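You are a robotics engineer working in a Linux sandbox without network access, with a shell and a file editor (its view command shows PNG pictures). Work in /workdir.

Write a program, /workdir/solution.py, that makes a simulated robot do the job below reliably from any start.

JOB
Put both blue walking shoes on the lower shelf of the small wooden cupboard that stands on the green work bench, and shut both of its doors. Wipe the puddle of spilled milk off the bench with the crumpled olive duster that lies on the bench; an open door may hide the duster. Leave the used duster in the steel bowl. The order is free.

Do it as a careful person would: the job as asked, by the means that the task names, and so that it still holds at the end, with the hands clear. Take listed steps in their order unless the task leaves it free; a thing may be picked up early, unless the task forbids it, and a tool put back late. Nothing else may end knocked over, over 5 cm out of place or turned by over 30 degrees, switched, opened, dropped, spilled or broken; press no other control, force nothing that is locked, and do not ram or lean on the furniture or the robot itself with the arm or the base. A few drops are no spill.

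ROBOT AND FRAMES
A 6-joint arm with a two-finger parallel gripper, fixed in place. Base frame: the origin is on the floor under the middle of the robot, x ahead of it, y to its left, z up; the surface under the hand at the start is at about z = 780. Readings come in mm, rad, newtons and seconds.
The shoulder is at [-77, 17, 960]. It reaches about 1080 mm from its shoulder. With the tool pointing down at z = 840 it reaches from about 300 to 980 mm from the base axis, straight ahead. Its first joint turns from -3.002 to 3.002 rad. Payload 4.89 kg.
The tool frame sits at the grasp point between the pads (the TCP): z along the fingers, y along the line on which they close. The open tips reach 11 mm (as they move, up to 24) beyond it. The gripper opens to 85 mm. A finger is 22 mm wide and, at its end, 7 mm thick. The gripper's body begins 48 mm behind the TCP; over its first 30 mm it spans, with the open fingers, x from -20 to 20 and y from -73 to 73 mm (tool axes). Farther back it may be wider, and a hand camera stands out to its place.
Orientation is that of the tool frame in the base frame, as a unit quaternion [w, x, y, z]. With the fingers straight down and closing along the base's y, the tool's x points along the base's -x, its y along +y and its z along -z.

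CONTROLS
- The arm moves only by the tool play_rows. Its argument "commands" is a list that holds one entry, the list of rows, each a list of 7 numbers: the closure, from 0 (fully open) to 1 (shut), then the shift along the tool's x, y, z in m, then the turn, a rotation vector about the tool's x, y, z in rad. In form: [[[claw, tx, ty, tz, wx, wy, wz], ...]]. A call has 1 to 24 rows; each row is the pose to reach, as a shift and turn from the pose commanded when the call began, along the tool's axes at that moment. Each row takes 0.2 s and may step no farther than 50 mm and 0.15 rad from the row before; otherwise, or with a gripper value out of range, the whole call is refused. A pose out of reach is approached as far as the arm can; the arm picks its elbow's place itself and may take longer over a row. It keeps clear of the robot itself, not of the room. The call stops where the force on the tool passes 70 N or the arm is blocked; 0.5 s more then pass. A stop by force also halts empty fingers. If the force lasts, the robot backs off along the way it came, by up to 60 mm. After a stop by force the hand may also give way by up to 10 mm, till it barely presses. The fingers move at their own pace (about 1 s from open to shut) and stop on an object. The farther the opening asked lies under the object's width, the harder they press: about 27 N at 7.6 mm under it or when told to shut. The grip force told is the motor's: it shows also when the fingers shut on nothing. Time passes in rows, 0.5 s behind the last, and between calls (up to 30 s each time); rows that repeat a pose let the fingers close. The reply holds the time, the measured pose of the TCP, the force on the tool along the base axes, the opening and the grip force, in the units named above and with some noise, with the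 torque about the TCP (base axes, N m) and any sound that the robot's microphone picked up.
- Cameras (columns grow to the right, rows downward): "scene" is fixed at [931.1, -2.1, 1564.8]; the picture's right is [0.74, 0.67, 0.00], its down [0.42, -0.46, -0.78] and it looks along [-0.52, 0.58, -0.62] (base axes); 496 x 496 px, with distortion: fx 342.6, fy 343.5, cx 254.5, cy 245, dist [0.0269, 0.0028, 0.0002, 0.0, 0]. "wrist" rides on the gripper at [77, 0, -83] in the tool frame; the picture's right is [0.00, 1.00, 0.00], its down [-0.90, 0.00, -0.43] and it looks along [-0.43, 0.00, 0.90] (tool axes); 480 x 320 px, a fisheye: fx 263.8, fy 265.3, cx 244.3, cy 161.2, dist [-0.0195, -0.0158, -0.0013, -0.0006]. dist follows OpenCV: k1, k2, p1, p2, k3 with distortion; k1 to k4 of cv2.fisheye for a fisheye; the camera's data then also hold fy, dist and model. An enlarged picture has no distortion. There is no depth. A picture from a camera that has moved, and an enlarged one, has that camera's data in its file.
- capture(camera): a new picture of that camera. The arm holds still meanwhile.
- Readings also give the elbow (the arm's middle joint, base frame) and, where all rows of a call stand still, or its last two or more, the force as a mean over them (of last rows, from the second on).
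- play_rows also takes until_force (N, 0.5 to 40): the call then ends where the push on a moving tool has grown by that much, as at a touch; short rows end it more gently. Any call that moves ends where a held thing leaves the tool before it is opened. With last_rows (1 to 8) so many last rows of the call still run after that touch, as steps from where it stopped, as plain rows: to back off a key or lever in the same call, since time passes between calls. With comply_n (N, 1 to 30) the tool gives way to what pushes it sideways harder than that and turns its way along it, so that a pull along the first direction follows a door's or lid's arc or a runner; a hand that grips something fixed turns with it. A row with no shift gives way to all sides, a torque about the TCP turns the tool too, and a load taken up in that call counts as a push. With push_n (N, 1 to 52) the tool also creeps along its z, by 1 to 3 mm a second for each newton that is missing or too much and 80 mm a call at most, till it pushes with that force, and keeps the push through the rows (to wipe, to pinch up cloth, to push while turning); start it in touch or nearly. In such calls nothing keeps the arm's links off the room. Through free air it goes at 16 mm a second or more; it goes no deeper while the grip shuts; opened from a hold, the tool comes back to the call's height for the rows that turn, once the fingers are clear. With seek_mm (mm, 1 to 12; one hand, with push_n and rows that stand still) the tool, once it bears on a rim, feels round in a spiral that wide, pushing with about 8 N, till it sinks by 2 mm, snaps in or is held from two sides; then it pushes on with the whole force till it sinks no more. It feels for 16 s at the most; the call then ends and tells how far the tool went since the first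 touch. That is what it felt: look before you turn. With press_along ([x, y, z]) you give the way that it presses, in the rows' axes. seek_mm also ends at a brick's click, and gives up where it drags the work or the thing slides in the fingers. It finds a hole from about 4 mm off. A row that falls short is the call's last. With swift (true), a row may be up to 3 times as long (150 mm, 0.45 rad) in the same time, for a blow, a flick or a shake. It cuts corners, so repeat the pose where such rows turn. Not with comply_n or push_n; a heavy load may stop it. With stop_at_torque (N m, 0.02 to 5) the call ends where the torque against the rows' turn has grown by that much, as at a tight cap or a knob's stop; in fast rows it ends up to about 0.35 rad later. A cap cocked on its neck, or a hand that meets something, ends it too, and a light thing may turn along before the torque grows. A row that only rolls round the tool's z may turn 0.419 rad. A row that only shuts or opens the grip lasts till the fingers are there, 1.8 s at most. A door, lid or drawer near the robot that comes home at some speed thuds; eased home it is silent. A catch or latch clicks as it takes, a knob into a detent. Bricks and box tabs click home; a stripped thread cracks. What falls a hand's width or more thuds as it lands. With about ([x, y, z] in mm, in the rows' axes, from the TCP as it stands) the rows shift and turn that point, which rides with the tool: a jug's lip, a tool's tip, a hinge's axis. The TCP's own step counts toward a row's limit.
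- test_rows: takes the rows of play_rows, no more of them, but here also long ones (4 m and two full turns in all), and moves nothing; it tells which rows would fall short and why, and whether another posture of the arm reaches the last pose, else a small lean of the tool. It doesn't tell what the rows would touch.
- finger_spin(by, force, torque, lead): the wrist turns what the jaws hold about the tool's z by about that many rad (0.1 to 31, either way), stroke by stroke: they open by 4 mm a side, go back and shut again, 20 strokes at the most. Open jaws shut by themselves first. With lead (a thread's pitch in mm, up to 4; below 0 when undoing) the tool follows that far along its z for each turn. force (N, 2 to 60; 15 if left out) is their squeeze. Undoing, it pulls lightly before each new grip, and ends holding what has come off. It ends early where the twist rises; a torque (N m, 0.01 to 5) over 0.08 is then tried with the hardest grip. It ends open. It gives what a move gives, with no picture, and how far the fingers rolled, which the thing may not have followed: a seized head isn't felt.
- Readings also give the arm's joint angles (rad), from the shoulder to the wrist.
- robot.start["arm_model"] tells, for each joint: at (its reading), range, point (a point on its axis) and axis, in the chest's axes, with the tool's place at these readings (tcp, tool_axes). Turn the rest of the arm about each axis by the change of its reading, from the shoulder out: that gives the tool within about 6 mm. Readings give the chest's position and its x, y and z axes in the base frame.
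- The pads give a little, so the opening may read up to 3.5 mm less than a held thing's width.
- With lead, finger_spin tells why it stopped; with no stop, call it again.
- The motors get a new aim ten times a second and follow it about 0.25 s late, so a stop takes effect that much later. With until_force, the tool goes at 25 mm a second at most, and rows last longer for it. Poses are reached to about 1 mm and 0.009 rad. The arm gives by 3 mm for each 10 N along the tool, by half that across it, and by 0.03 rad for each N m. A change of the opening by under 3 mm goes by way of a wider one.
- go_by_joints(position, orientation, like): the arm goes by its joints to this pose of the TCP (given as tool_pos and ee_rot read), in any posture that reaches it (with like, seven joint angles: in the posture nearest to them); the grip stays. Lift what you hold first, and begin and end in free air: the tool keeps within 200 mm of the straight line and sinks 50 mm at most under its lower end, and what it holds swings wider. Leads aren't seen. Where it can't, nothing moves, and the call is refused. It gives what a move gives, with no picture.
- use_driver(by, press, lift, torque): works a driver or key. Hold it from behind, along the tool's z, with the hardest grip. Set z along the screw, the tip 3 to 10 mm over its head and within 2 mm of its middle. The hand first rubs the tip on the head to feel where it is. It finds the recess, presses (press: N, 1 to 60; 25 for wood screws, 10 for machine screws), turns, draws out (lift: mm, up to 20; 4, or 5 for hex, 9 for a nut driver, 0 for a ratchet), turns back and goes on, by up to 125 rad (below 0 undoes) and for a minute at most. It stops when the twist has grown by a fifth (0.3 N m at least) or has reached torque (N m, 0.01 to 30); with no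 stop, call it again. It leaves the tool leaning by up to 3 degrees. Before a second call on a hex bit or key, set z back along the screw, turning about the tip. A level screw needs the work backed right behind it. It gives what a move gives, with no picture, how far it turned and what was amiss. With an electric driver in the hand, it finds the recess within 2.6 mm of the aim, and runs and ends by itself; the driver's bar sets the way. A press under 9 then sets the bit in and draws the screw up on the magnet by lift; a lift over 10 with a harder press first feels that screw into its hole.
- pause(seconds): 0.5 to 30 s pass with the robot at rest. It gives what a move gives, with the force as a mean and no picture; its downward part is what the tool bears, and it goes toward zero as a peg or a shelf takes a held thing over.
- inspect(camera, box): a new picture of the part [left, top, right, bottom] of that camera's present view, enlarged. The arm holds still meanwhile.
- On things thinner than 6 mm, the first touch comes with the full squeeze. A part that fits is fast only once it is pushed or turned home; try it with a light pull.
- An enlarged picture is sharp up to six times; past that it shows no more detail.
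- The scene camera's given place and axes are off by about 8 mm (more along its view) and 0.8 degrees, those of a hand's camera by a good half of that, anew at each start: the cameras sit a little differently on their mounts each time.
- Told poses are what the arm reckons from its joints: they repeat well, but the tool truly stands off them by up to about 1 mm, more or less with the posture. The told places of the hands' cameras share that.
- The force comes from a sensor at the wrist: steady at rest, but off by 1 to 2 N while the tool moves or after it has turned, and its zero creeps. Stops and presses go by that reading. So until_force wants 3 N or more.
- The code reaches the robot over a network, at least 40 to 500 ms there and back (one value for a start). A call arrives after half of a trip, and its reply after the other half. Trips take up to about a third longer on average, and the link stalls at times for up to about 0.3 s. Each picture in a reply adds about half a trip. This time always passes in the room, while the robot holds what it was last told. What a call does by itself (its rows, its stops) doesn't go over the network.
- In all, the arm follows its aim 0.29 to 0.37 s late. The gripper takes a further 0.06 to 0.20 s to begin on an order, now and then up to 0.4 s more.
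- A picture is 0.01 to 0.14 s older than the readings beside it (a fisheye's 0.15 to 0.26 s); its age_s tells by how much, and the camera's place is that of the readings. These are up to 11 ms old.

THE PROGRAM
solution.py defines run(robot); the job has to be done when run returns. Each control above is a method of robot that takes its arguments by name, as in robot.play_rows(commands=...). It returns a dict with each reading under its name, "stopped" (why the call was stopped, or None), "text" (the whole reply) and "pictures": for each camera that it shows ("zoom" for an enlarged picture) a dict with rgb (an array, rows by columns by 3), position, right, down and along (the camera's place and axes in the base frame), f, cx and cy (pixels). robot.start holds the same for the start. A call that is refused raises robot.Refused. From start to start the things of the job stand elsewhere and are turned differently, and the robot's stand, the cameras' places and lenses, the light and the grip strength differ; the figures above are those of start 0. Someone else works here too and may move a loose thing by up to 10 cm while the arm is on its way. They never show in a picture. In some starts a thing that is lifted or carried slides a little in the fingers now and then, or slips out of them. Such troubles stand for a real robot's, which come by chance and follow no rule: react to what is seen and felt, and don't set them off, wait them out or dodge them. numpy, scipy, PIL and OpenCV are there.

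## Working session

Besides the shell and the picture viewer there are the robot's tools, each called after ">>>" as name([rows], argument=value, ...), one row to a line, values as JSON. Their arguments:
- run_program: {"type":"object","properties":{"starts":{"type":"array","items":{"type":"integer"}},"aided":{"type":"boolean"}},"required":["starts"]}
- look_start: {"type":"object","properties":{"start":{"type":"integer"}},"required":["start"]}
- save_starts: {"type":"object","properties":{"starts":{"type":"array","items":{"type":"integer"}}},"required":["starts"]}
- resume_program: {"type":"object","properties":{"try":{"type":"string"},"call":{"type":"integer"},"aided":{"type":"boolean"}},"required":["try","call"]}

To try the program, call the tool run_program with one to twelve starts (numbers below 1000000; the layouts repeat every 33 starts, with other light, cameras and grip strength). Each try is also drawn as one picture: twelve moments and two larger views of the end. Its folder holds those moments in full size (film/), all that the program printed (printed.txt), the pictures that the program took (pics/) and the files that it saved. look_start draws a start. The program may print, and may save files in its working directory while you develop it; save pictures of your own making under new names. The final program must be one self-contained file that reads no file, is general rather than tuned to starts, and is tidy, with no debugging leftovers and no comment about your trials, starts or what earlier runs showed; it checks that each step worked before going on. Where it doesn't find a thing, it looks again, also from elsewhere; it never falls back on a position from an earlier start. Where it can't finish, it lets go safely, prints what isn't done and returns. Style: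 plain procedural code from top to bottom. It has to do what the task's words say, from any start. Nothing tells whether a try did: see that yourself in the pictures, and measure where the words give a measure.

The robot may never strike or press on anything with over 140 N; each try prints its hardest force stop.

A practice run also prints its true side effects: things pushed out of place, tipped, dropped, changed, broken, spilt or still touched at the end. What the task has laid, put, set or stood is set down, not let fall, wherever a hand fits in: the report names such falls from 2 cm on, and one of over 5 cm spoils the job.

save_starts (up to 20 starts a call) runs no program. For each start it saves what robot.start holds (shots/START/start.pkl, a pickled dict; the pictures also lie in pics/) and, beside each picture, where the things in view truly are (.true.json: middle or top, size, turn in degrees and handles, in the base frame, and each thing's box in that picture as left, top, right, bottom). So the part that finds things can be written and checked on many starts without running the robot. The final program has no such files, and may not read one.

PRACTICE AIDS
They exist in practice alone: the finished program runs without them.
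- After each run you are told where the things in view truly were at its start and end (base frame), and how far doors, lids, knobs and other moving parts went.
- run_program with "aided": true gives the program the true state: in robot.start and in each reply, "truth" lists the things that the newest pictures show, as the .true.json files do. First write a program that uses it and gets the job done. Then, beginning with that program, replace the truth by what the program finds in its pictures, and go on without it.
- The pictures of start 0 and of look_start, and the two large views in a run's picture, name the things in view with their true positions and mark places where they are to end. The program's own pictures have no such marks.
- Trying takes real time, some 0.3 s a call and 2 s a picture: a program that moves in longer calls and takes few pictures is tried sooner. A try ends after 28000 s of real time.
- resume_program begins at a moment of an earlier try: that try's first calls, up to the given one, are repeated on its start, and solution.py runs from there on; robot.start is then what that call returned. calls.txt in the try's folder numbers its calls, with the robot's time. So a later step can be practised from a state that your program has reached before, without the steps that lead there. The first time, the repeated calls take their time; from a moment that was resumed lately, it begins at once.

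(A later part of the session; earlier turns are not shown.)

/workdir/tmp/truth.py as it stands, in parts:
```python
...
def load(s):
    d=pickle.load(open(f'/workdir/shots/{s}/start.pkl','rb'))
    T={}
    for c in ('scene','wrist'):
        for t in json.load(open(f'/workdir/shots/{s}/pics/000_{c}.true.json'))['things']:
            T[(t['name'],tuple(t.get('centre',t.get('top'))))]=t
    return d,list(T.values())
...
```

View /workdir/tmp/m9.png

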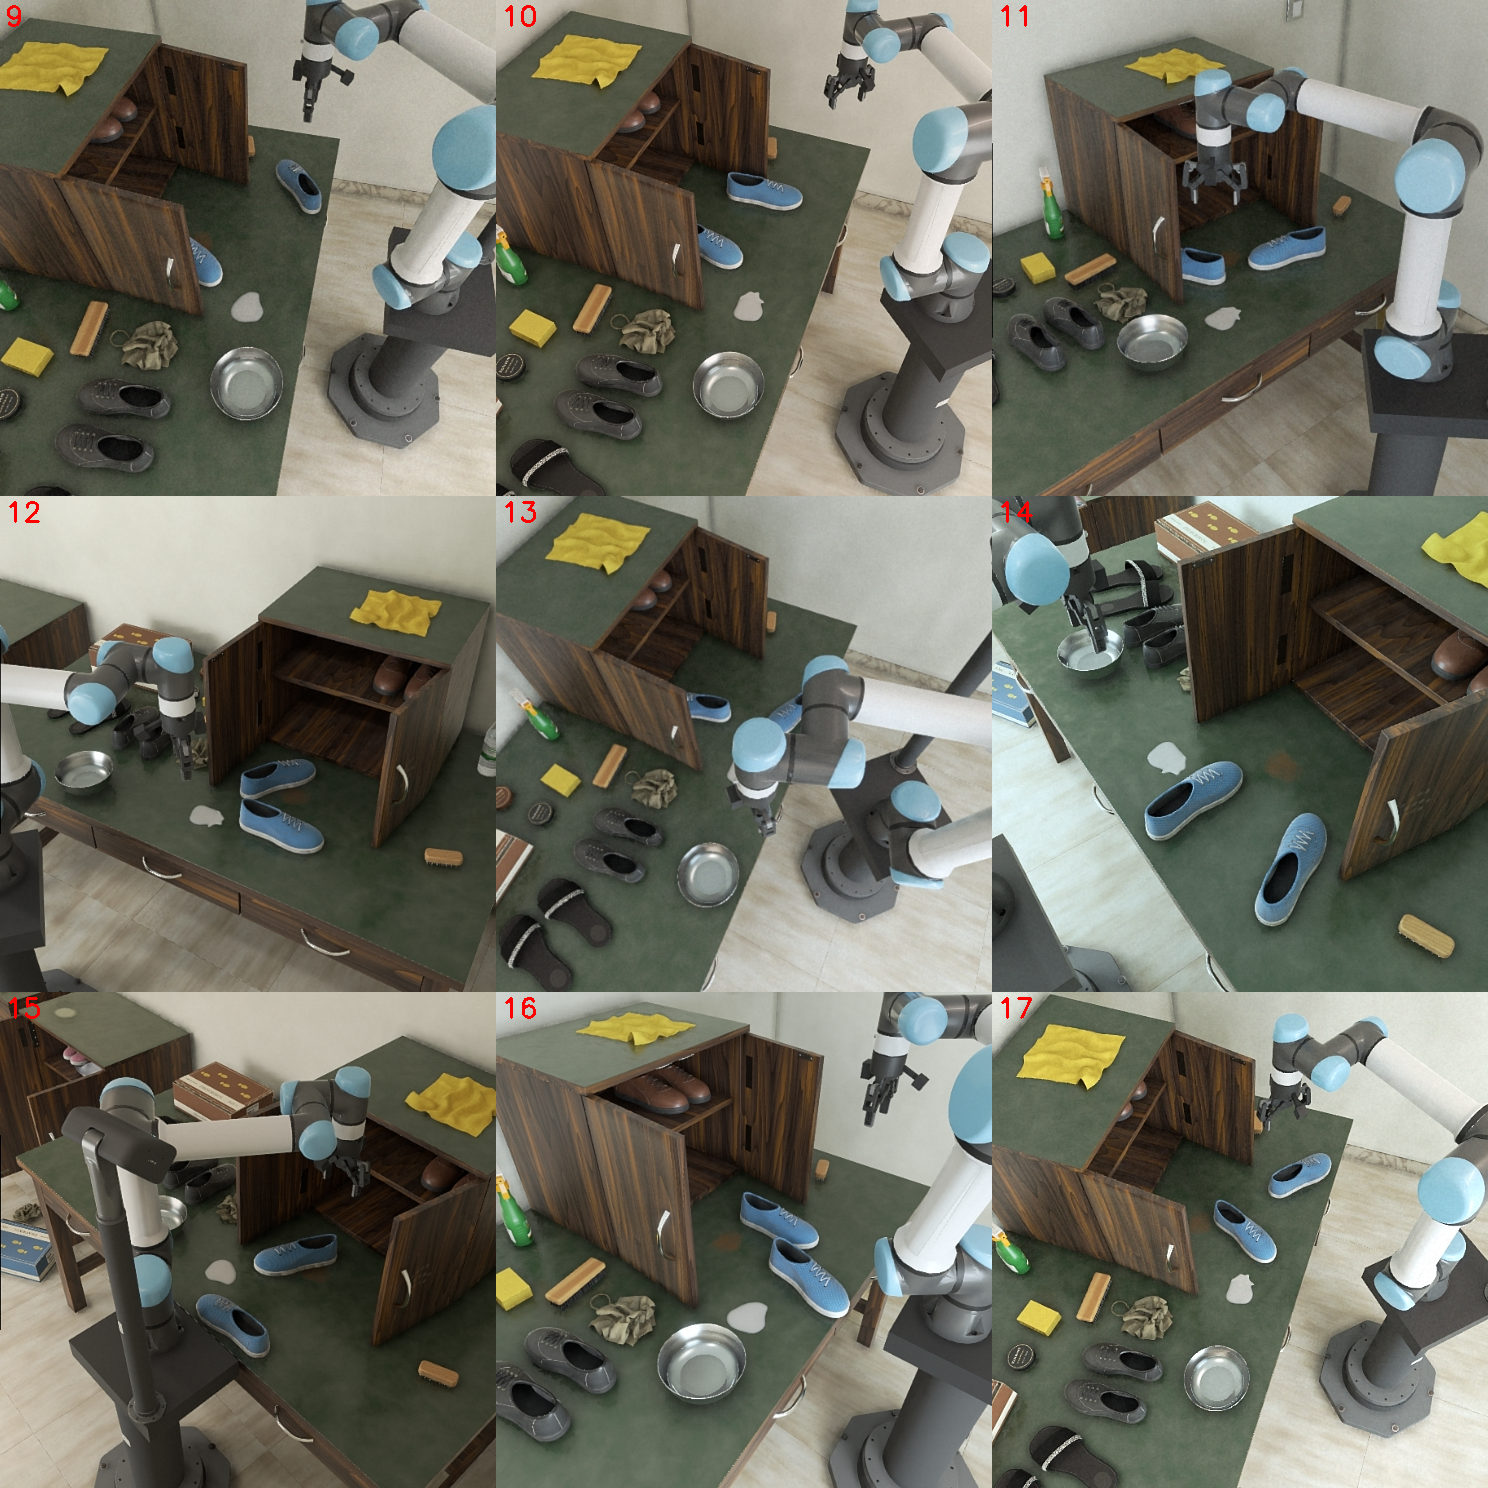

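View /workdir/tmp/m18.png

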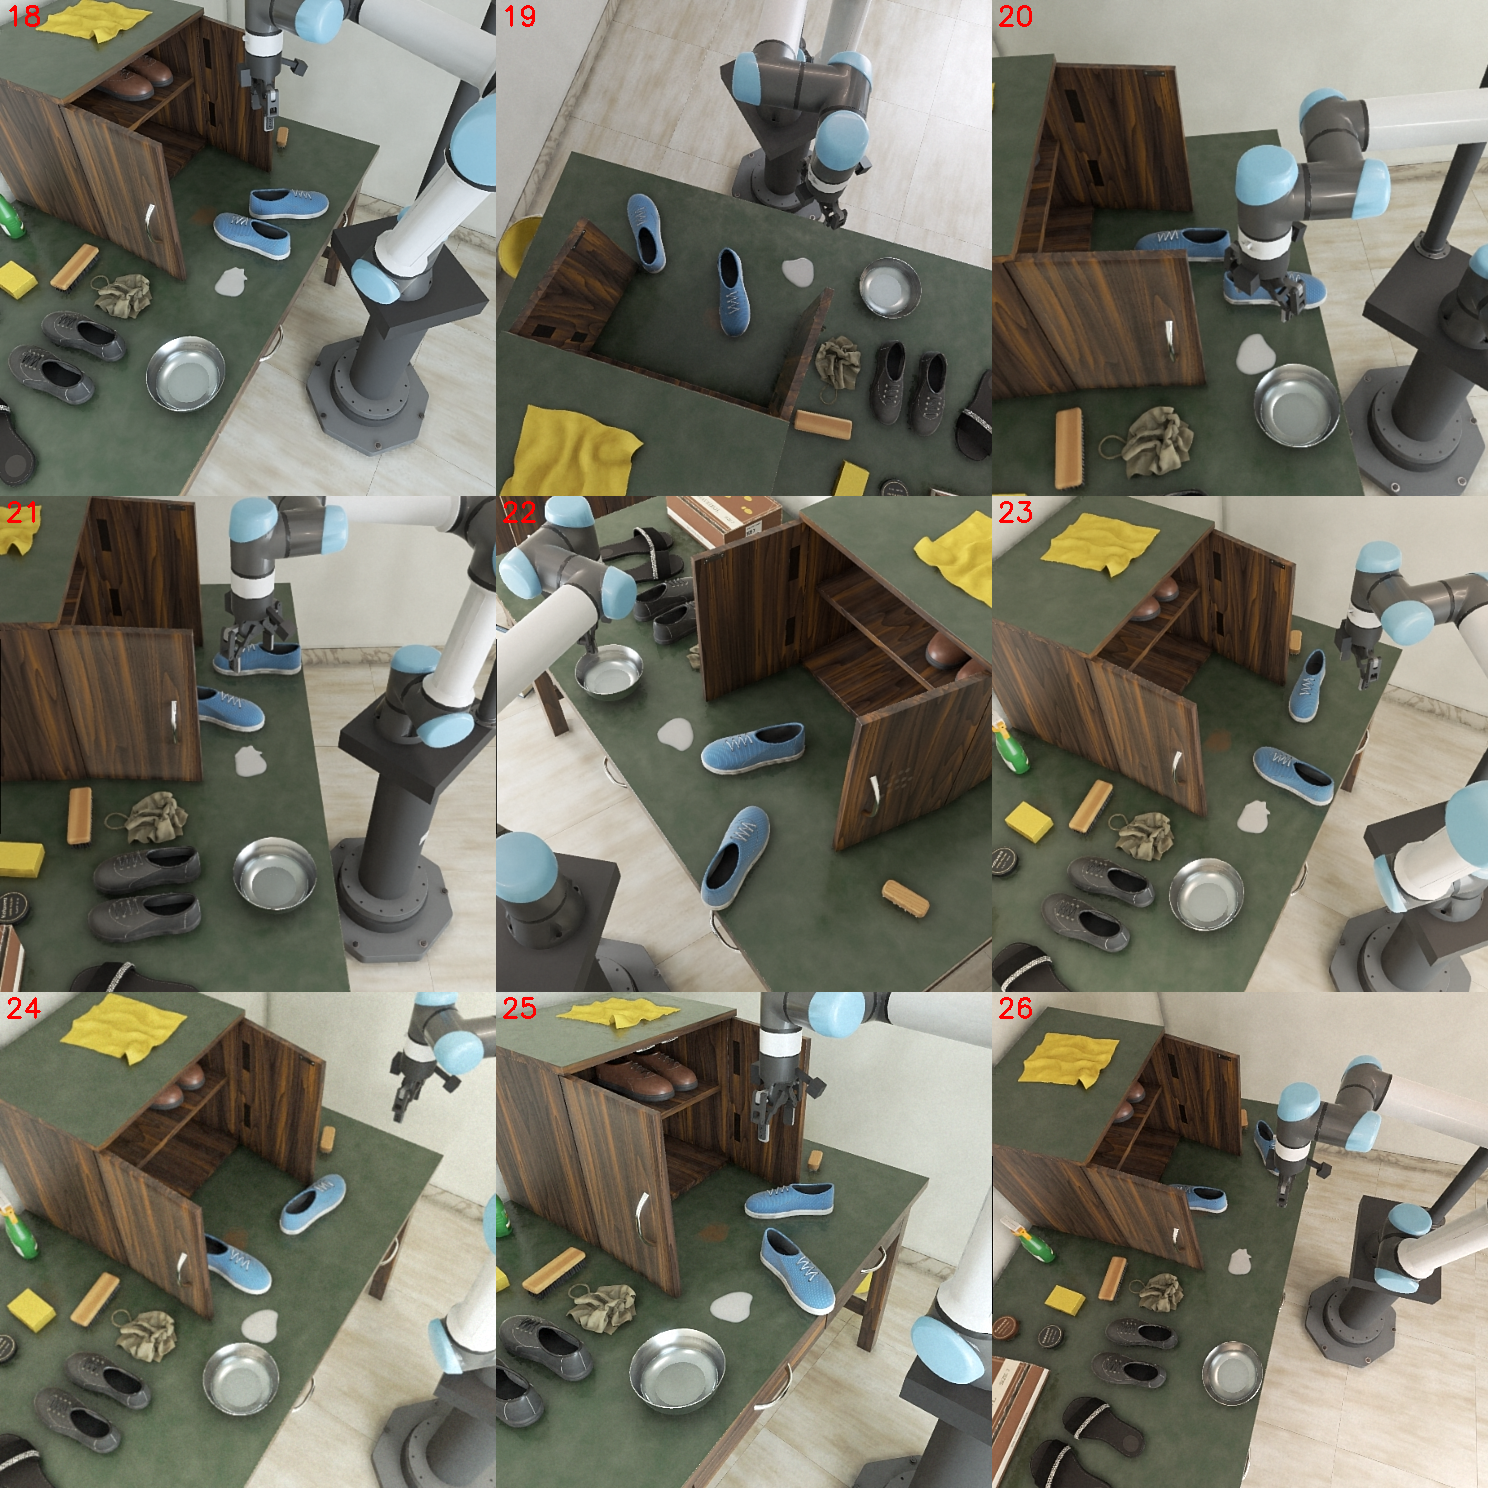

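View /workdir/tmp/m27.png

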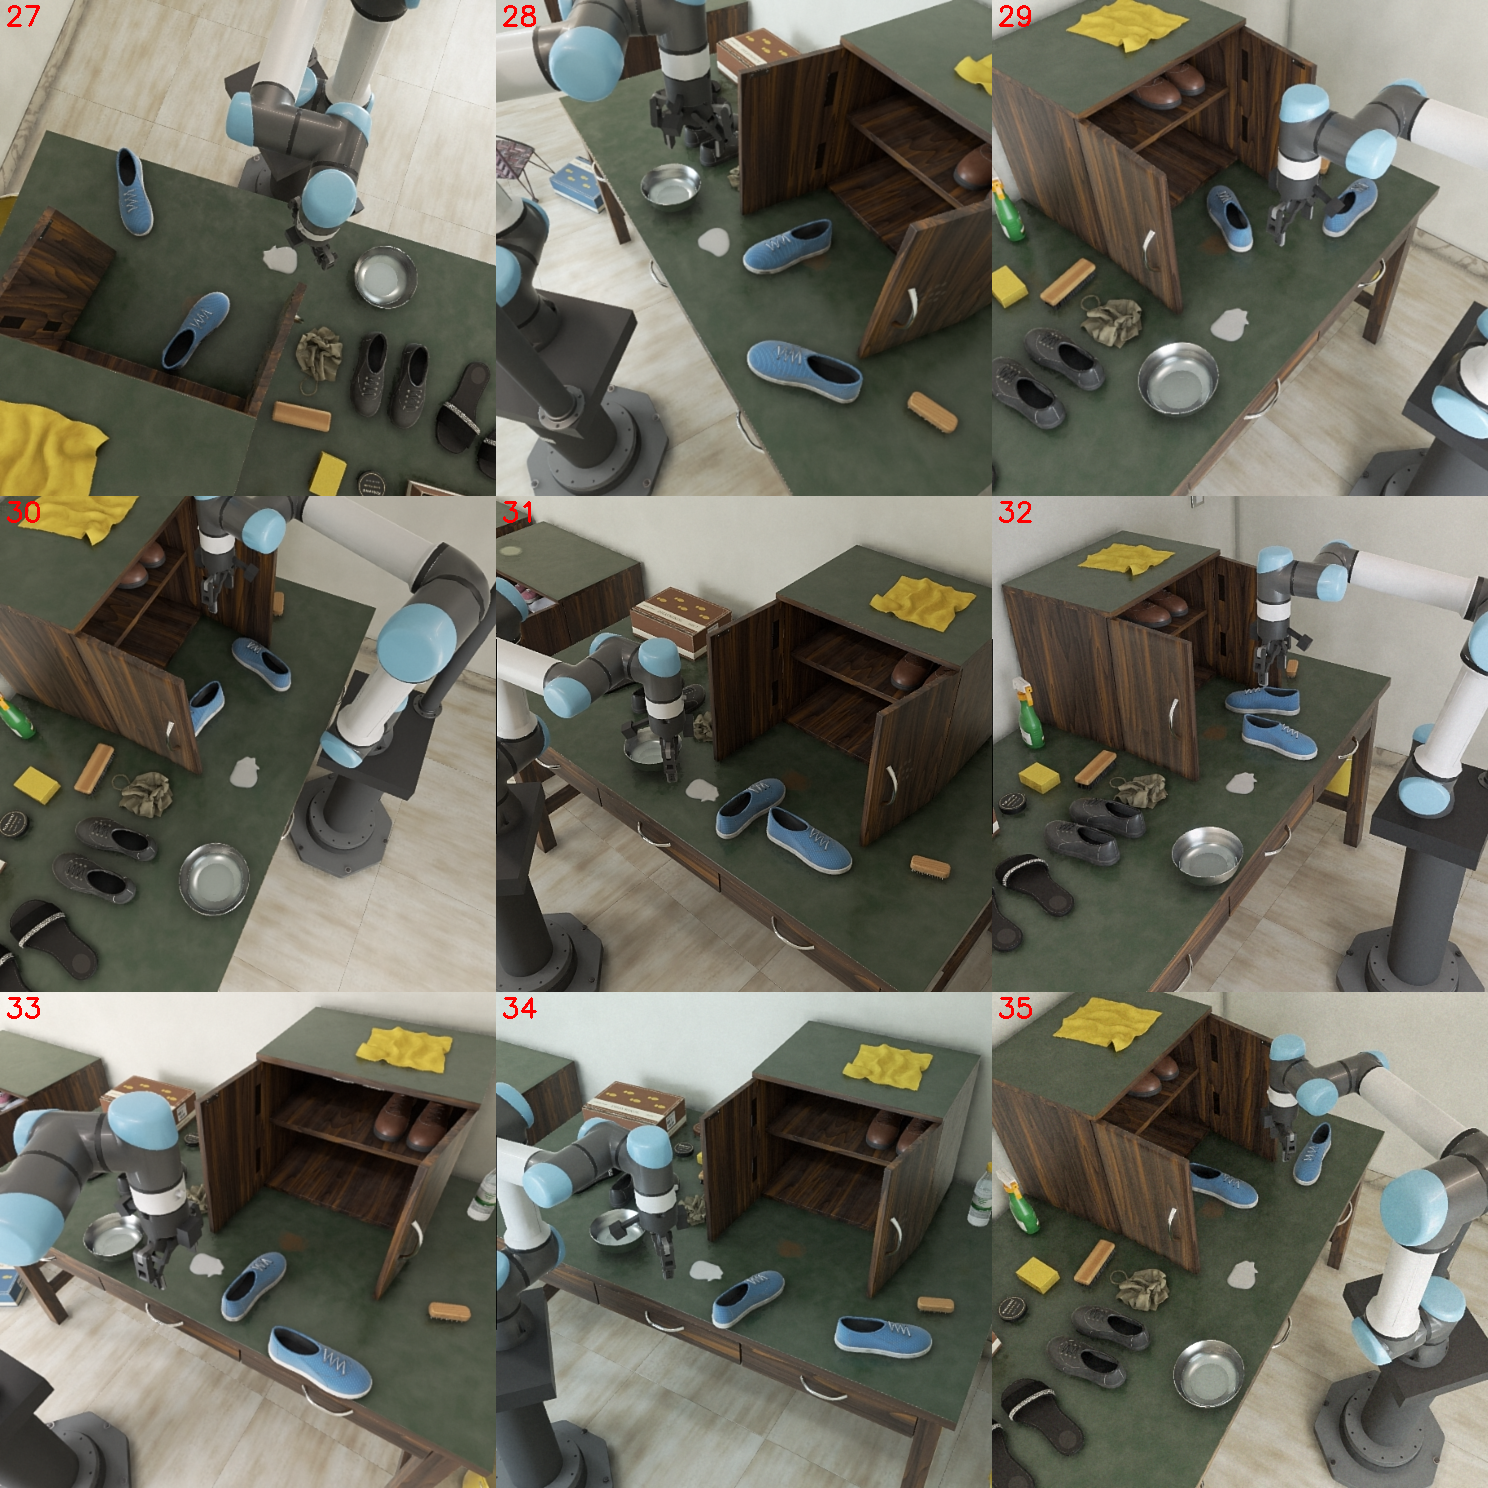

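```bash
cd /workdir; cat > tmp/base.py <<'E'
import numpy as np, cv2, pickle, time
from scipy.spatial.transform import Rotation as Rot
S={}
def quat_R(q): return Rot.from_quat([q[1],q[2],q[3],q[0]]).as_matrix()
def note(r):
    S['r']=r
    if 'truth' in r and r['truth']: S['truth']=r['truth']
    return r
def init(robot):
    S['robot']=robot; r=note(robot.start)
    S['p']=np.array(r['tool_pos']);S['R']=quat_R(r['ee_rot']);S['g']=0.0
def sync():
    r=S['r'];S['p']=np.array(r['tool_pos']);S['R']=quat_R(r['ee_rot'])
def tool_R(heading,tilt,flip):
    """heading deg: direction to which the fingers lean; flip: camera on the far/top side"""
    h,t=np.radians(heading),np.radians(tilt)
    f=np.array([np.cos(h),np.sin(h),0]);up=np.array([0,0,1.])
    z=f*np.sin(t)-up*np.cos(t); x=-(f*np.cos(t)+up*np.sin(t))
    if flip:x=-x
    return np.column_stack([x,np.cross(z,x),z])
def go(p=None,R=None,g=None,step=45,turn=0.14,hold=0,say=False,**kw):
    p=S['p'] if p is None else np.array(p,float); R=S['R'] if R is None else R
    if g is not None:S['g']=g
    p0,R0=S['p'],S['R']; w=Rot.from_matrix(R0.T@R).as_rotvec()
    n=int(max(1,np.ceil(np.linalg.norm(p-p0)/step),np.ceil(np.linalg.norm(w)/turn)))
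    P=[(p0+(p-p0)*k/n,R0@Rot.from_rotvec(w*k/n).as_matrix()) for k in range(1,n+1)]
    P+=[P[-1]]*hold
    return path(P,say=say,**kw)
def path(P,say=False,**kw):
    for i in range(0,len(P),24):
        rows=[[S['g'],*(S['R'].T@(a-S['p'])/1000),*Rot.from_matrix(S['R'].T@b).as_rotvec()] for a,b in P[i:i+24]]
        r=note(S['robot'].play_rows(commands=[[[float(v) for v in x] for x in rows]],**kw))
        S['p'],S['R']=P[i:i+24][-1]
        e=np.array(r['tool_pos'])-S['p']; ew=Rot.from_matrix(quat_R(r['ee_rot'])@S['R'].T).as_rotvec()
        if say: print(r['text'])
        print('t %.1f pos'%r['time_s'],r['tool_pos'],'err',e.round(1),ew.round(3),'F',r['contact_force'],'T',r['wrist_torque'],'w',r['width'],r['grasp_force'],'q',np.round(r['joint angles'],2),r['stopped'],list(r.get('pictures',{})),r.get('sound',''))
        if r['stopped'] or np.linalg.norm(e)>6: sync(); return r
    return r
def frame(T):
    L=np.array([t for t in T if t['name'].startswith('left small')][0]['pivot'])
    R=np.array([t for t in T if t['name'].startswith('right small')][0]['pivot'])
    o=(L+R)/2; u=(R-L)/np.linalg.norm(R-L); v=np.array([-u[1],u[0],0])
    return o,np.array([u,v,[0,0,1]]).T,np.degrees(np.arctan2(u[1],u[0]))
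E
cat tmp/base.py > solution.py; cat >> solution.py <<'E'
def run(robot):
    init(robot)
    print(robot.start['truth'])
    T=robot.start['truth']
    if isinstance(T,dict): T=T['things']
    o,A,yaw=frame(T)
    W=lambda u,v,z:o+A@np.array([u,v,z])
    go(S['p']+[0,0,150],say=True)
    def shot(u,v,z,h,t,flip=False,zoom=None):
        go(W(u,v,z),tool_R(yaw+h,t,flip))
        r=robot.capture(camera='wrist')
        if zoom: 
            r=robot.inspect(camera='wrist',box=zoom); print({k:(v if k!='rgb' else v.shape) for k,v in r['pictures']['zoom'].items()}); print(r['text'])
    shot(0,-400,1300,90,10,zoom=[0,0,480,320])
    shot(0,-400,1300,90,35,zoom=[120,80,360,240])
    shot(-200,-420,1300,60,25)
    shot(200,-420,1300,120,25)
    shot(0,-380,1050,90,40,zoom=[0,0,480,320])
    shot(0,-250,1000,90,40)
    shot(0,-250,1100,90,55)
    shot(0,-400,1050,90,0)
    sh=[t for t in T if t['name']=='walking shoe'][0]
    c=np.array(sh['centre']);h=sh['yaw']-yaw
    cu=A.T@(c-o); f=np.array([np.cos(np.radians(h)),np.sin(np.radians(h))])
    q=cu[:2]-f*30
    shot(q[0],q[1],1000,h,-25,zoom=[100,20,380,300])
    shot(q[0],q[1],950,h,0,zoom=[100,20,380,300])
    shot(q[0],q[1],1000,h+90,0)
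    n=np.array([-f[1],f[0]])
    q=cu[:2]-n*90
    shot(q[0],q[1],900,h+90,25,zoom=[0,0,480,320])
    go(W(0,-400,1100),tool_R(yaw+90,0,False))
    r=robot.capture(camera='scene')
    go(g=1.0,hold=5)
    r=robot.capture(camera='wrist')
    r=robot.capture(camera='scene')
    go(g=0.5,hold=5)
    r=robot.capture(camera='wrist')
E
```

```text
(no output)
```

>>> run_program(starts=[3], aided=true)

```text
start 3: the program ran to its end; ended at 54 s after 38 calls; force stops 0; side effects: none; picture: runs/004_start3/film.png
truly, at the start (base frame, mm): walking shoe middle [585.0, -29.0, 819.0], turned -22.0 degrees; small cupboard lower shelf top [1125.0, -80.0, 798.0], turned -90.0 degrees; walking shoe middle [537.0, -319.0, 819.0], turned -22.0 degrees; left small cupboard door middle [794.0, 202.0, 1002.0], turned to 95.0 degrees (shut 0.0, open 112.0); right small cupboard door middle [795.0, -327.0, 1002.0], turned to 80.0 degrees (shut 0.0, open 112.0); olive duster middle [756.0, 334.0, 793.0], its own corners [[818.0, 396.0, 781.0], [699.0, 375.0, 782.0], [699.0, 305.0, 782.0], [820.0, 299.0, 782.0]], 36% lying open; steel water bowl middle [453.0, 424.0, 813.0], turned -79.0 degrees
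truly, at the end (base frame, mm): walking shoe middle [585.0, -29.0, 819.0], turned -22.0 degrees; small cupboard lower shelf top [1125.0, -80.0, 798.0], turned -90.0 degrees; walking shoe middle [537.0, -319.0, 819.0], turned -22.0 degrees; left small cupboard door middle [794.0, 202.0, 1002.0], turned to 95.0 degrees (shut 0.0, open 112.0); right small cupboard door middle [795.0, -327.0, 1002.0], turned to 80.0 degrees (shut 0.0, open 112.0); olive duster middle [756.0, 334.0, 793.0], its own corners [[818.0, 396.0, 781.0], [699.0, 375.0, 782.0], [699.0, 305.0, 782.0], [820.0, 299.0, 782.0]], 36% lying open; steel water bowl middle [453.0, 424.0, 813.0], turned -79.0 degrees
truly, parts that move: left small cupboard door turns from 0 (shut) to 112 (open) degrees: 95 at the start, 95 to 95 on the way, 95 at the end; right small cupboard door turns from 0 (shut) to 112 (open) degrees: 80 at the start, 80 to 80 on the way, 80 at the end; right bench drawer slides from 0 (shut) to 330 (open) mm: 0 at the start, 0 to 0 on the way, 0 at the end; middle bench drawer slides from 0 (shut) to 330 (open) mm: 0 at the start, 0 to 0 on the way, 0 at the end
02  0.001 -0.001] F [0.7, -1.0, -0.7] T [0.1, 0.01, 0.16] w 85.2 0.0 q [-0.51  0.04  0.    2.14  3.07  1.16 -0.31] None [] 
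t 26.3 pos [524.2, -79.7, 1050.3] err [0.2 0.3 0.3] [ 0.004 -0.004  0.004] F [-0.5, 0.5, -0.1] T [-0.08, -0.05, -0.01] w 85.2 0.1 q [-0.46 -0.07  0.    1.88  1.81  1.57 -0.47] None [] 
t 29.1 pos [557.6, -17.5, 1000.1] err [0.4 0.3 0.1] [-0.002  0.002  0.001] F [-1.1, 1.1, -0.7] T [-0.11, -0.14, 0.05] w 85.2 0.1 q [-0.32  0.27  0.    1.58  1.42  1.55  0.06] None [] 
{'position': array([ 524.8,   -4.2, 1108.4]), 'right': array([ 0.3737,  0.9275, -0.0011]), 'down': array([ 0.9275, -0.3737,  0.0083]), 'along': array([ 0.0072, -0.0041, -1.    ]), 'f': 353.9, 'cx': 249.4, 'cy': 242.5, 'age_s': 0.219, 'rgb': (480, 480, 3)}
1.34 times; it has an f, cx and cy of its own
t 32.5 pos [557.3, -17.5, 950.1] err [0.1 0.3 0.1] [-0.002  0.002 -0.   ] F [-0.6, 0.4, 0.0] T [-0.04, -0.09, 0.01] w 85.2 0.0 q [-0.3   0.09  0.    1.99  2.08  1.57  0.08] None [] 
{'position': array([ 485.9,   11.9, 1034. ]), 'right': array([ 0.3743,  0.9273, -0.0037]), 'down': array([ 0.8379, -0.3364,  0.4299]), 'along': array([ 0.3974, -0.164 , -0.9028]), 'f': 353.9, 'cx': 249.4, 'cy': 242.5, 'age_s': 0.208, 'rgb': (480, 480, 3)}
1.34 times; it has an f, cx and cy of its own
t 37.6 pos [557.1, -17.7, 999.8] err [-0.1  0.1 -0.2] [ 0.001 -0.002  0.002] F [1.5, -0.1, 0.5] T [0.01, 0.28, -0.02] w 85.2 0.1 q [-0.31  0.03  0.    1.91  1.94  1.57 -1.5 ] None [] 
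t 40.2 pos [552.0, -112.2, 900.2] err [0.7 0.2 0.2] [-0.001 -0.004 -0.003] F [1.9, 0.0, 1.0] T [-0.02, 0.3, 0.13] w 85.2 0.0 q [-0.7   0.18  0.    2.07  2.1   1.16 -1.92] None [] 
{'position': array([ 512.3, -208.6,  943.9]), 'right': array([-0.9267,  0.3759, -0.0014]), 'down': array([0.2384, 0.5906, 0.771 ]), 'along': array([ 0.2906,  0.7141, -0.6369]), 'f': 111.9, 'cx': 239.8, 'cy': 239.8, 'age_s': 0.189, 'rgb': (480, 480, 3)}
0.42 times; it has an f, cx and cy of its own
t 44.6 pos [523.8, -79.9, 1100.4] err [-0.2  0.1  0.4] [-0.002 -0.004 -0.002] F [-0.1, 0.4, -0.3] T [-0.04, -0.01, 0.01] w 85.2 0.0 q [-0.46 -0.09  0.    1.77  1.68  1.57 -0.46] None [] 
t 48.9 pos [523.8, -79.9, 1100.2] err [-0.2  0.1  0.2] [-0.002 -0.004 -0.   ] F [-0.1, 0.4, -0.3] T [-0.03, 0.0, 0.01] w 0.0 27.3 q [-0.46 -0.09  0.    1.77  1.68  1.57 -0.46] None [] 
t 53.2 pos [523.8, -79.9, 1100.2] err [-0.2  0.1  0.2] [-0.002 -0.004 -0.   ] F [-0.2, 0.4, -0.2] T [-0.03, -0.02, 0.0] w 42.8 0.1 q [-0.46 -0.09  0.    1.77  1.68  1.57 -0.46] None []
```

```bash
cd /workdir; ls runs/004_start3 runs/004_start3/pics; cut -c1-250 runs/004_start3/printed.txt | head -40; head -12 runs/004_start3/calls.txt
cat > tmp/tile.py <<'E'
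import sys,cv2,numpy as np,os
out=sys.argv[1]; nc=int(sys.argv[2]); fs=sys.argv[3:]
ims=[cv2.imread(f) for f in fs]
H=max(i.shape[0] for i in ims);W=max(i.shape[1] for i in ims)
nr=-(-len(ims)//nc); M=np.zeros((H*nr,W*nc,3),np.uint8)
for k,(i,f) in enumerate(zip(ims,fs)):
    i=i.copy();cv2.putText(i,os.path.basename(f)[:-4],(4,16),0,0.5,(0,0,255),1)
    M[k//nc*H:k//nc*H+i.shape[0],k%nc*W:k%nc*W+i.shape[1]]=i
cv2.imwrite(out,M)
E
python3 tmp/tile.py tmp/a.png 3 $(ls runs/004_start3/pics/*wrist.png | tail -n +2)
```

```text
runs/004_start3:
calls.txt
film
film.png
pics
printed.txt
solution.py

runs/004_start3/pics:
000_scene.json
000_scene.png
000_wrist.json
000_wrist.png
003_wrist.json
003_wrist.png
004_zoom.json
004_zoom.png
007_wrist.json
007_wrist.png
008_zoom.json
008_zoom.png
010_wrist.json
010_wrist.png
013_wrist.json
013_wrist.png
015_wrist.json
015_wrist.png
016_zoom.json
016_zoom.png
019_wrist.json
019_wrist.png
021_wrist.json
021_wrist.png
024_wrist.json
024_wrist.png
026_wrist.json
026_wrist.png
027_zoom.json
027_zoom.png
030_wrist.json
030_wrist.png
031_zoom.json
031_zoom.png
034_wrist.json
034_wrist.png
036_wrist.json
036_wrist.png
037_zoom.json
037_zoom.png
040_scene.json
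040_scene.png
042_wrist.json
042_wrist.png
043_scene.json
043_scene.png
045_wrist.json
045_wrist.png
[{'name': 'walking shoe', 'centre': [585.0, -29.0, 819.0], 'size': [250.0, 89.0, 78.0], 'yaw': -22.0, 'tilt': 0, 'foot_top_z': [780.0, 858.0]}, {'name': 'small cupboard lower shelf', 'top': [1125.0, -80.0, 798.0], 'size': [510.0, 336.0], 'yaw': -90.0
time_s: 1.7
tool_pos: [610.6, -81.3, 1282.8]
ee_rot: [0.0, 0.0, 1.0, 0.0]
contact_force: [-0.2, 0.4, -0.4]
wrist_torque: [-0.05, 0.0, 0.0]
width: 85.2
grasp_force: 0.0
joint angles: [-0.389, 0.182, 0.0, 1.005, 1.187, 1.571, -0.391]
elbow: [134.0, -23.0, 1377.9]
joints allow a turn about the tool's z of: [3.316, -2.618]
chest position: [-0.1, -0.0, 960.1]
chest axes: [[1.0, 0.0, 0.0], [0.0, 1.0, 0.0], [0.0, 0.0, 1.0]]
t 1.7 pos [610.6, -81.3, 1282.8] err [ 0.2  0.3 -0.2] [ 0.    -0.002  0.   ] F [-0.2, 0.4, -0.4] T [-0.05, 0.0, 0.0] w 85.2 0.0 q [-0.39  0.18  0.    1.    1.19  1.57 -0.39] None [] 
t 3.2 pos [524.9, -80.0, 1299.4] err [ 0.9  0.  -0.6] [ 0.004 -0.006  0.   ] F [0.2, 0.1, -0.4] T [0.01, 0.02, 0.0] w 85.2 0.2 q [-0.51 -0.13  0.    1.34  1.36  1.48 -0.5 ] None [] 
{'position': array([ 433.1,  -80.2, 1368.8]), 'right': array([-8.0e-04,  1.0e+00,  1.3e-03]), 'down': array([ 8.134e-01, -1.000e-04,  5.817e-01]), 'along': array([ 0.5817,  0.0015, -0.8134]), 'f': 111.9, 'cx': 239.8, 'cy': 239.8, 'age_s': 0.191, 'rgb
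0.42 times; it has an f, cx and cy of its own
t 6.6 pos [523.6, -79.6, 1299.8] err [-0.4  0.4 -0.2] [ 0.001 -0.     0.003] F [0.8, -1.0, 0.2] T [0.13, 0.11, 0.1] w 85.2 0.1 q [-0.65 -0.39  0.    1.71  1.83  1.21 -0.56] None [] 
{'position': array([ 412.9,  -79.9, 1324.3]), 'right': array([-0.003 ,  1.    ,  0.0011]), 'down': array([4.942e-01, 5.000e-04, 8.693e-01]), 'along': array([ 0.8693,  0.0032, -0.4942]), 'f': 469.3, 'cx': 250.0, 'cy': 242.3, 'age_s': 0.202, 'rgb': (48
1.78 times; it has an f, cx and cy of its own
t 10.2 pos [503.7, 120.2, 1300.4] err [-0.3  0.2  0.4] [-0.005 -0.003 -0.002] F [-0.4, -0.7, -0.8] T [0.1, -0.11, 0.08] w 85.2 0.1 q [ 0.1  -0.24  0.    1.52  1.65  1.83  0.58] None [] 
t 13.8 pos [504.1, -280.3, 1299.2] err [ 0.1 -0.3 -0.8] [ 0.001 -0.004  0.   ] F [1.3, -0.7, -0.3] T [0.07, 0.2, 0.09] w 85.2 0.1 q [-1.03 -0.    0.    1.23  1.23  1.13 -1.55] None [] 
t 17.3 pos [543.6, -79.8, 1049.9] err [-0.4  0.2 -0.1] [-0.001  0.     0.002] F [0.7, -0.9, -0.3] T [0.1, 0.06, 0.11] w 85.2 0.1 q [-0.65 -0.28  0.    2.35  2.66  1.17 -0.53] None [] 
{'position': array([ 431.5,  -80. , 1065.1]), 'right': array([-2.8e-03,  1.0e+00, -5.0e-04]), 'down': array([0.4142, 0.0016, 0.9102]), 'along': array([ 0.9102,  0.0023, -0.4142]), 'f': 111.9, 'cx': 239.8, 'cy': 239.8, 'age_s': 0.213, 'rgb': (480, 480
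0.42 times; it has an f, cx and cy of its own
t 20.6 pos [674.1, -79.5, 999.5] err [ 0.1  0.5 -0.5] [0.001 0.002 0.004] F [0.6, -0.9, 0.3] T [0.11, 0.11, 0.1] w 85.2 0.2 q [-0.46  0.16  0.    2.12  2.92  1.28 -0.37] None [] 
t 23.1 pos [673.9, -79.7, 1100.2] err [-0.1  0.3  0.2] [-0.002  0.001 -0.001] F [0.7, -1.0, -0.7] T [0.1, 0.01, 0.16] w 85.2 0.0 q [-0.51  0.04  0.    2.14  3.07  1.16 -0.31] None [] 
t 26.3 pos [524.2, -79.7, 1050.3] err [0.2 0.3 0.3] [ 0.004 -0.004  0.004] F [-0.5, 0.5, -0.1] T [-0.08, -0.05, -0.01] w 85.2 0.1 q [-0.46 -0.07  0.    1.88  1.81  1.57 -0.47] None [] 
t 29.1 pos [557.6, -17.5, 1000.1] err [0.4 0.3 0.1] [-0.002  0.002  0.001] F [-1.1, 1.1, -0.7] T [-0.11, -0.14, 0.05] w 85.2 0.1 q [-0.32  0.27  0.    1.58  1.42  1.55  0.06] None [] 
{'position': array([ 524.8,   -4.2, 1108.4]), 'right': array([ 0.3737,  0.9275, -0.0011]), 'down': array([ 0.9275, -0.3737,  0.0083]), 'along': array([ 0.0072, -0.0041, -1.    ]), 'f': 353.9, 'cx': 249.4, 'cy': 242.5, 'age_s': 0.219, 'rgb': (480, 480
1.34 times; it has an f, cx and cy of its own
t 32.5 pos [557.3, -17.5, 950.1] err [0.1 0.3 0.1] [-0.002  0.002 -0.   ] F [-0.6, 0.4, 0.0] T [-0.04, -0.09, 0.01] w 85.2 0.0 q [-0.3   0.09  0.    1.99  2.08  1.57  0.08] None [] 
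{'position': array([ 485.9,   11.9, 1034. ]), 'right': array([ 0.3743,  0.9273, -0.0037]), 'down': array([ 0.8379, -0.3364,  0.4299]), 'along': array([ 0.3974, -0.164 , -0.9028]), 'f': 353.9, 'cx': 249.4, 'cy': 242.5, 'age_s': 0.208, 'rgb': (480, 480
1.34 times; it has an f, cx and cy of its own
t 37.6 pos [557.1, -17.7, 999.8] err [-0.1  0.1 -0.2] [ 0.001 -0.002  0.002] F [1.5, -0.1, 0.5] T [0.01, 0.28, -0.02] w 85.2 0.1 q [-0.31  0.03  0.    1.91  1.94  1.57 -1.5 ] None [] 
t 40.2 pos [552.0, -112.2, 900.2] err [0.7 0.2 0.2] [-0.001 -0.004 -0.003] F [1.9, 0.0, 1.0] T [-0.02, 0.3, 0.13] w 85.2 0.0 q [-0.7   0.18  0.    2.07  2.1   1.16 -1.92] None [] 
{'position': array([ 512.3, -208.6,  943.9]), 'right': array([-0.9267,  0.3759, -0.0014]), 'down': array([0.2384, 0.5906, 0.771 ]), 'along': array([ 0.2906,  0.7141, -0.6369]), 'f': 111.9, 'cx': 239.8, 'cy': 239.8, 'age_s': 0.189, 'rgb': (480, 480, 3
0.42 times; it has an f, cx and cy of its own
t 44.6 pos [523.8, -79.9, 1100.4] err [-0.2  0.1  0.4] [-0.002 -0.004 -0.002] F [-0.1, 0.4, -0.3] T [-0.04, -0.01, 0.01] w 85.2 0.0 q [-0.46 -0.09  0.    1.77  1.68  1.57 -0.46] None [] 
t 48.9 pos [523.8, -79.9, 1100.2] err [-0.2  0.1  0.2] [-0.002 -0.004 -0.   ] F [-0.1, 0.4, -0.3] T [-0.03, 0.0, 0.01] w 0.0 27.3 q [-0.46 -0.09  0.    1.77  1.68  1.57 -0.46] None [] 
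1 1.7 s play_rows
2 3.2 s play_rows
3 3.7 s capture
4 4.4 s inspect
5 6.6 s play_rows
6 7.1 s capture
7 7.8 s inspect
8 10.2 s play_rows
9 10.6 s capture
10 13.8 s play_rows
11 14.3 s capture
12 17.3 s play_rows
```

View /workdir/tmp/a.png

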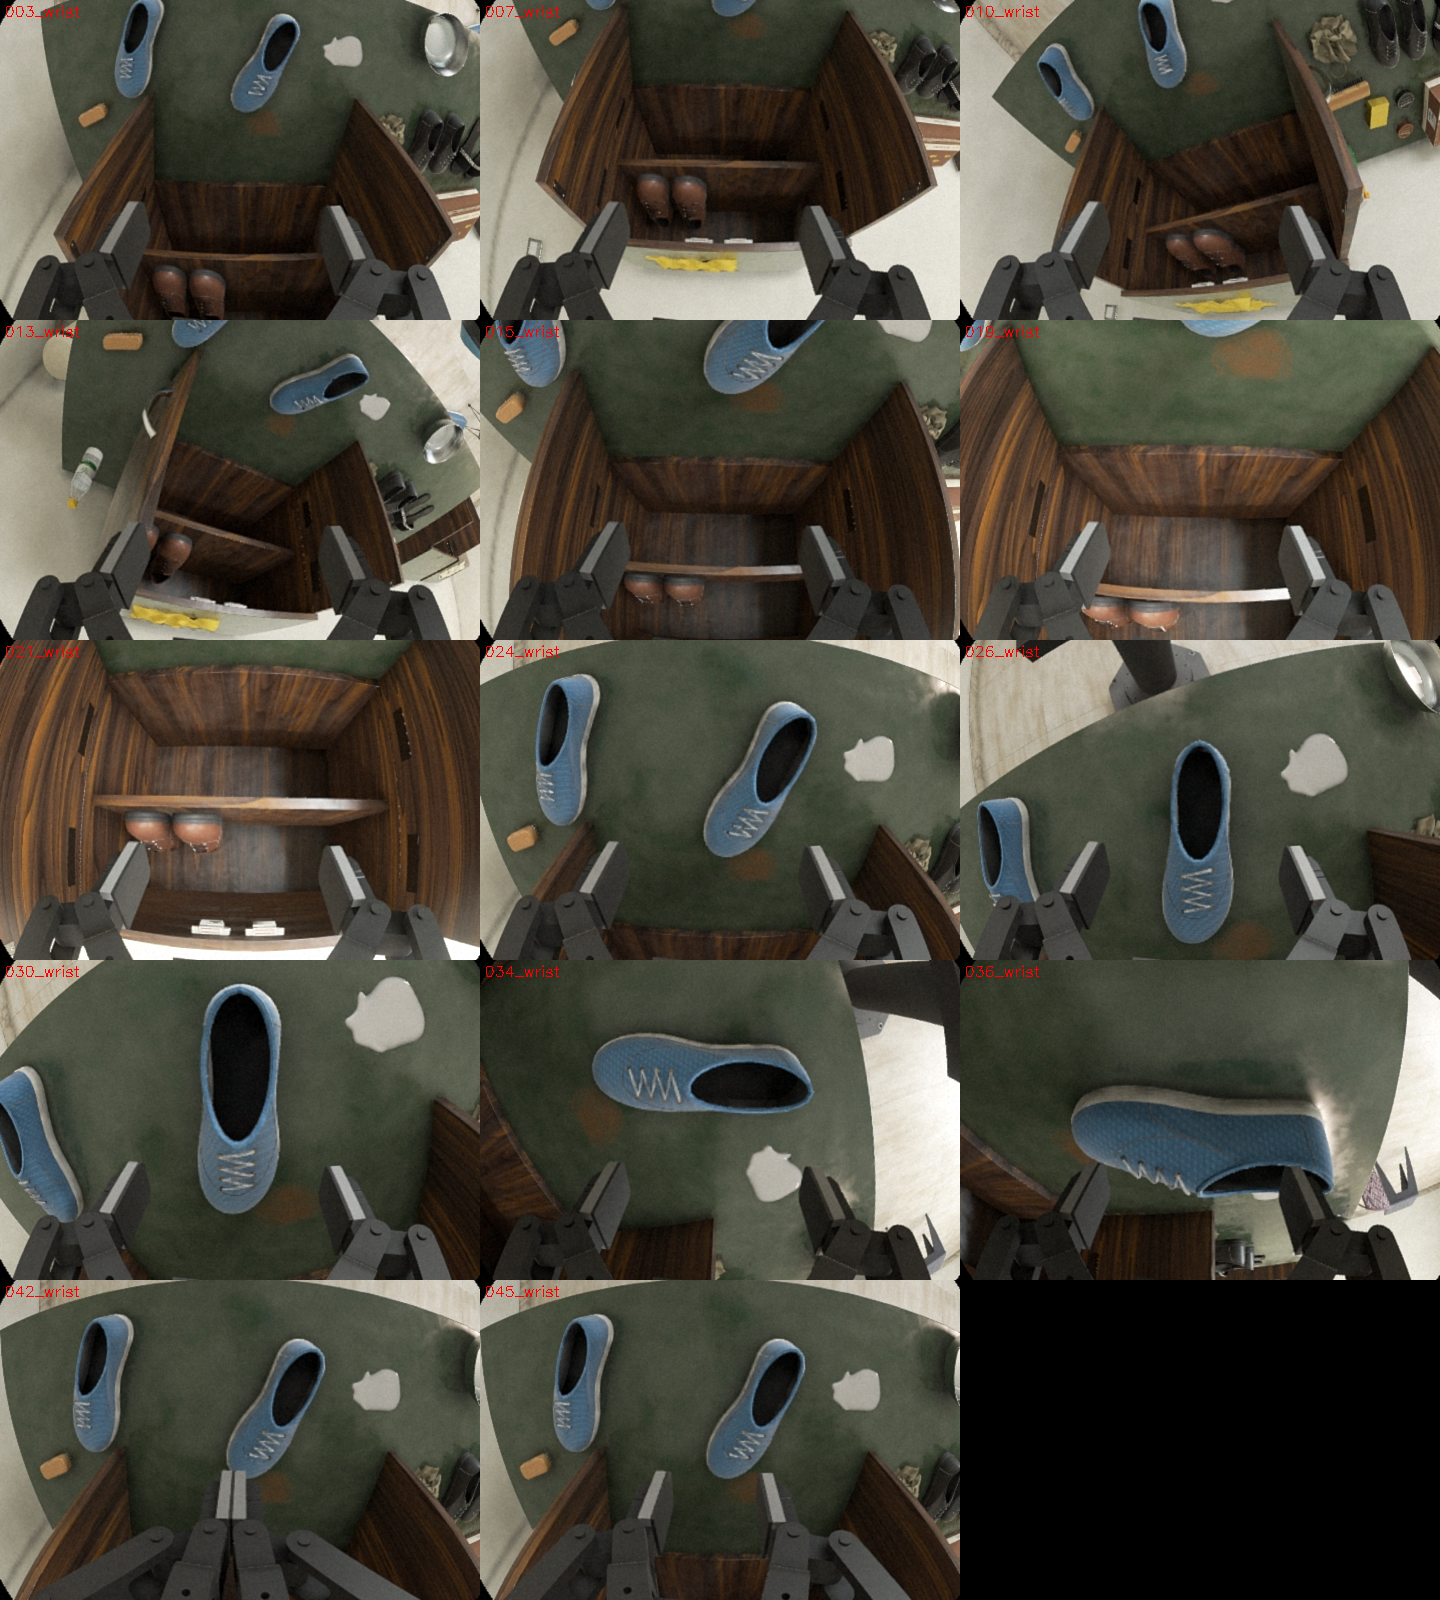

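```bash
cd /workdir; cat > tmp/cam.py <<'E'
import numpy as np, cv2, json, glob
from scipy.spatial.transform import Rotation as Rot
from scipy.optimize import least_squares
def loadpic(f):
    p=json.load(open(f[:-4]+'.json'))
    for k in ('position','right','down','along','dist'):
        if k in p:p[k]=np.array(p[k],float)
    p['rgb']=cv2.imread(f)[...,::-1].copy(); return p
def pose(p,fix=None):
    R=np.column_stack([p['right'],p['down'],p['along']]);c=np.array(p['position'],float)
    if fix is not None: c=c+R@fix[:3]; R=R@Rot.from_rotvec(fix[3:]).as_matrix()
    return c,R
def project(p,X,fix=None):
    c,R=pose(p,fix); Y=(np.asarray(X,float)-c)@R
    r=np.hypot(Y[...,0],Y[...,1])+1e-9; d=p.get('dist',np.zeros(5))
    if p.get('model')=='fisheye':
        t=np.arctan2(r,Y[...,2]); t=np.minimum(t,1.5); s=t*(1+d[0]*t**2+d[1]*t**4+d[2]*t**6+d[3]*t**8)/r
    else:
        z=np.maximum(Y[...,2],1); a=(r/z)**2; s=(1+d[0]*a+d[1]*a*a)/z
    return np.stack([p['cx']+p['f']*s*Y[...,0],p['cy']+p.get('fy',p['f'])*s*Y[...,1]],-1)
def rays(p,uv,fix=None):
    c,R=pose(p,fix); uv=np.asarray(uv,float)
    x=(uv[...,0]-p['cx'])/p['f'];y=(uv[...,1]-p['cy'])/p.get('fy',p['f']); r=np.hypot(x,y)+1e-9; d=p.get('dist',np.zeros(5)); t=r.copy()
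    if p.get('model')=='fisheye':
        for _ in range(8): t=r/(1+d[0]*t**2+d[1]*t**4+d[2]*t**6+d[3]*t**8)
        D=np.stack([x/r*np.sin(t),y/r*np.sin(t),np.cos(t)],-1)
    else:
        for _ in range(8): t=r/(1+d[0]*t**2+d[1]*t**4)
        D=np.stack([x/r*t,y/r*t,np.ones_like(t)],-1); D/=np.linalg.norm(D,axis=-1,keepdims=True)
    return c,D@R.T
def onplane(p,uv,z,fix=None):
    c,D=rays(p,uv,fix); return c+D*((z-c[2])/D[...,2])[...,None]
def calib(P,verbose=True):
    sift=cv2.SIFT_create(contrastThreshold=0.01); F=[]
    for p in P:
        g=cv2.cvtColor(p['rgb'],cv2.COLOR_RGB2GRAY); m=np.full(g.shape,255,np.uint8); m[200:,:170]=0;m[200:,310:]=0
        k,d=sift.detectAndCompute(g,m); F.append((np.array([a.pt for a in k]),d))
    M=[]
    for i in range(len(P)):
        for j in range(i):
            if np.linalg.norm(P[i]['position']-P[j]['position'])<30: continue
            mm=[a for a,b in cv2.BFMatcher().knnMatch(F[i][1],F[j][1],k=2) if a.distance<0.8*b.distance]
            if mm: M.append((i,j,F[i][0][[a.queryIdx for a in mm]],F[j][0][[a.trainIdx for a in mm]]))
    def res(x):
        out=[]
        for i,j,a,b in M:
            c1,d1=rays(P[i],a,x);c2,d2=rays(P[j],b,x); t=(c2-c1)/np.linalg.norm(c2-c1)
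            e=np.cross(d1,d2)@t; out.append(264*e/np.sqrt((np.cross(d1,t)**2).sum(1)+(np.cross(d2,t)**2).sum(1)))
        return np.concatenate(out)
    sc=np.array([3,3,3,.005,.005,.005]); x=np.zeros(6)
    for thr in (6,2.5,1.2):
        ok=abs(res(x))<thr
        s=least_squares(lambda y:np.r_[res(y*sc)[ok]/0.5,y],x/sc,loss='soft_l1'); x=s.x*sc
        if verbose: print(ok.sum(),len(ok),x[:3].round(2),np.degrees(x[3:]).round(3),np.median(abs(res(x)[ok])).round(3),(np.sqrt(np.diag(np.linalg.inv(s.jac.T@s.jac)))*sc).round(4))
    return x
if __name__=='__main__':
    P=[loadpic(f) for f in sorted(glob.glob('runs/004_start3/pics/*wrist.png'))]
    x=calib(P); np.save('tmp/fix3.npy',x)
    calib(P[:5]); calib(P[8:])
E
python3 tmp/cam.py; python3 tmp/tile.py tmp/a.png 3 runs/004_start3/pics/0{27,31,37,08}_zoom.png runs/004_start3/pics/04{0,3}_scene.png
```

```text
2787 6487 [ 2.26  0.67 -3.17] [-0.141  0.555 -0.881] 0.518 [0.1627 0.1673 0.1595 0.0003 0.0003 0.0003]
2431 6487 [ 2.83  0.59 -3.96] [-0.168  0.535 -0.919] 0.399 [0.1549 0.1542 0.162  0.0003 0.0004 0.0002]
2068 6487 [ 3.08  0.36 -4.26] [-0.187  0.497 -0.924] 0.319 [0.14   0.1338 0.1583 0.0003 0.0003 0.0002]
462 888 [ 0.08  2.59 -2.13] [-0.105  0.675 -0.898] 0.519 [9.936e-01 7.855e-01 7.273e-01 1.800e-03 1.200e-03 8.000e-04]
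409 888 [ 1.31  1.67 -2.95] [-0.22   0.649 -0.944] 0.43 [1.1649e+00 7.9210e-01 7.6600e-01 1.7000e-03 1.3000e-03 8.0000e-04]
341 888 [ 2.54  1.38 -3.15] [-0.175  0.583 -0.949] 0.339 [1.2818e+00 8.0000e-01 8.1360e-01 1.7000e-03 1.5000e-03 8.0000e-04]
579 1246 [ 2.41  0.43 -4.37] [ 0.077  0.409 -0.343] 0.582 [0.3807 0.3848 0.5434 0.0011 0.0011 0.0017]
493 1246 [ 3.24  0.51 -4.27] [-0.046  0.389 -0.566] 0.415 [0.3327 0.3065 0.5034 0.0009 0.001  0.0016]
415 1246 [ 3.6   0.2  -4.43] [-0.12   0.344 -0.625] 0.309 [0.2933 0.2467 0.4802 0.0007 0.001  0.0014]
```

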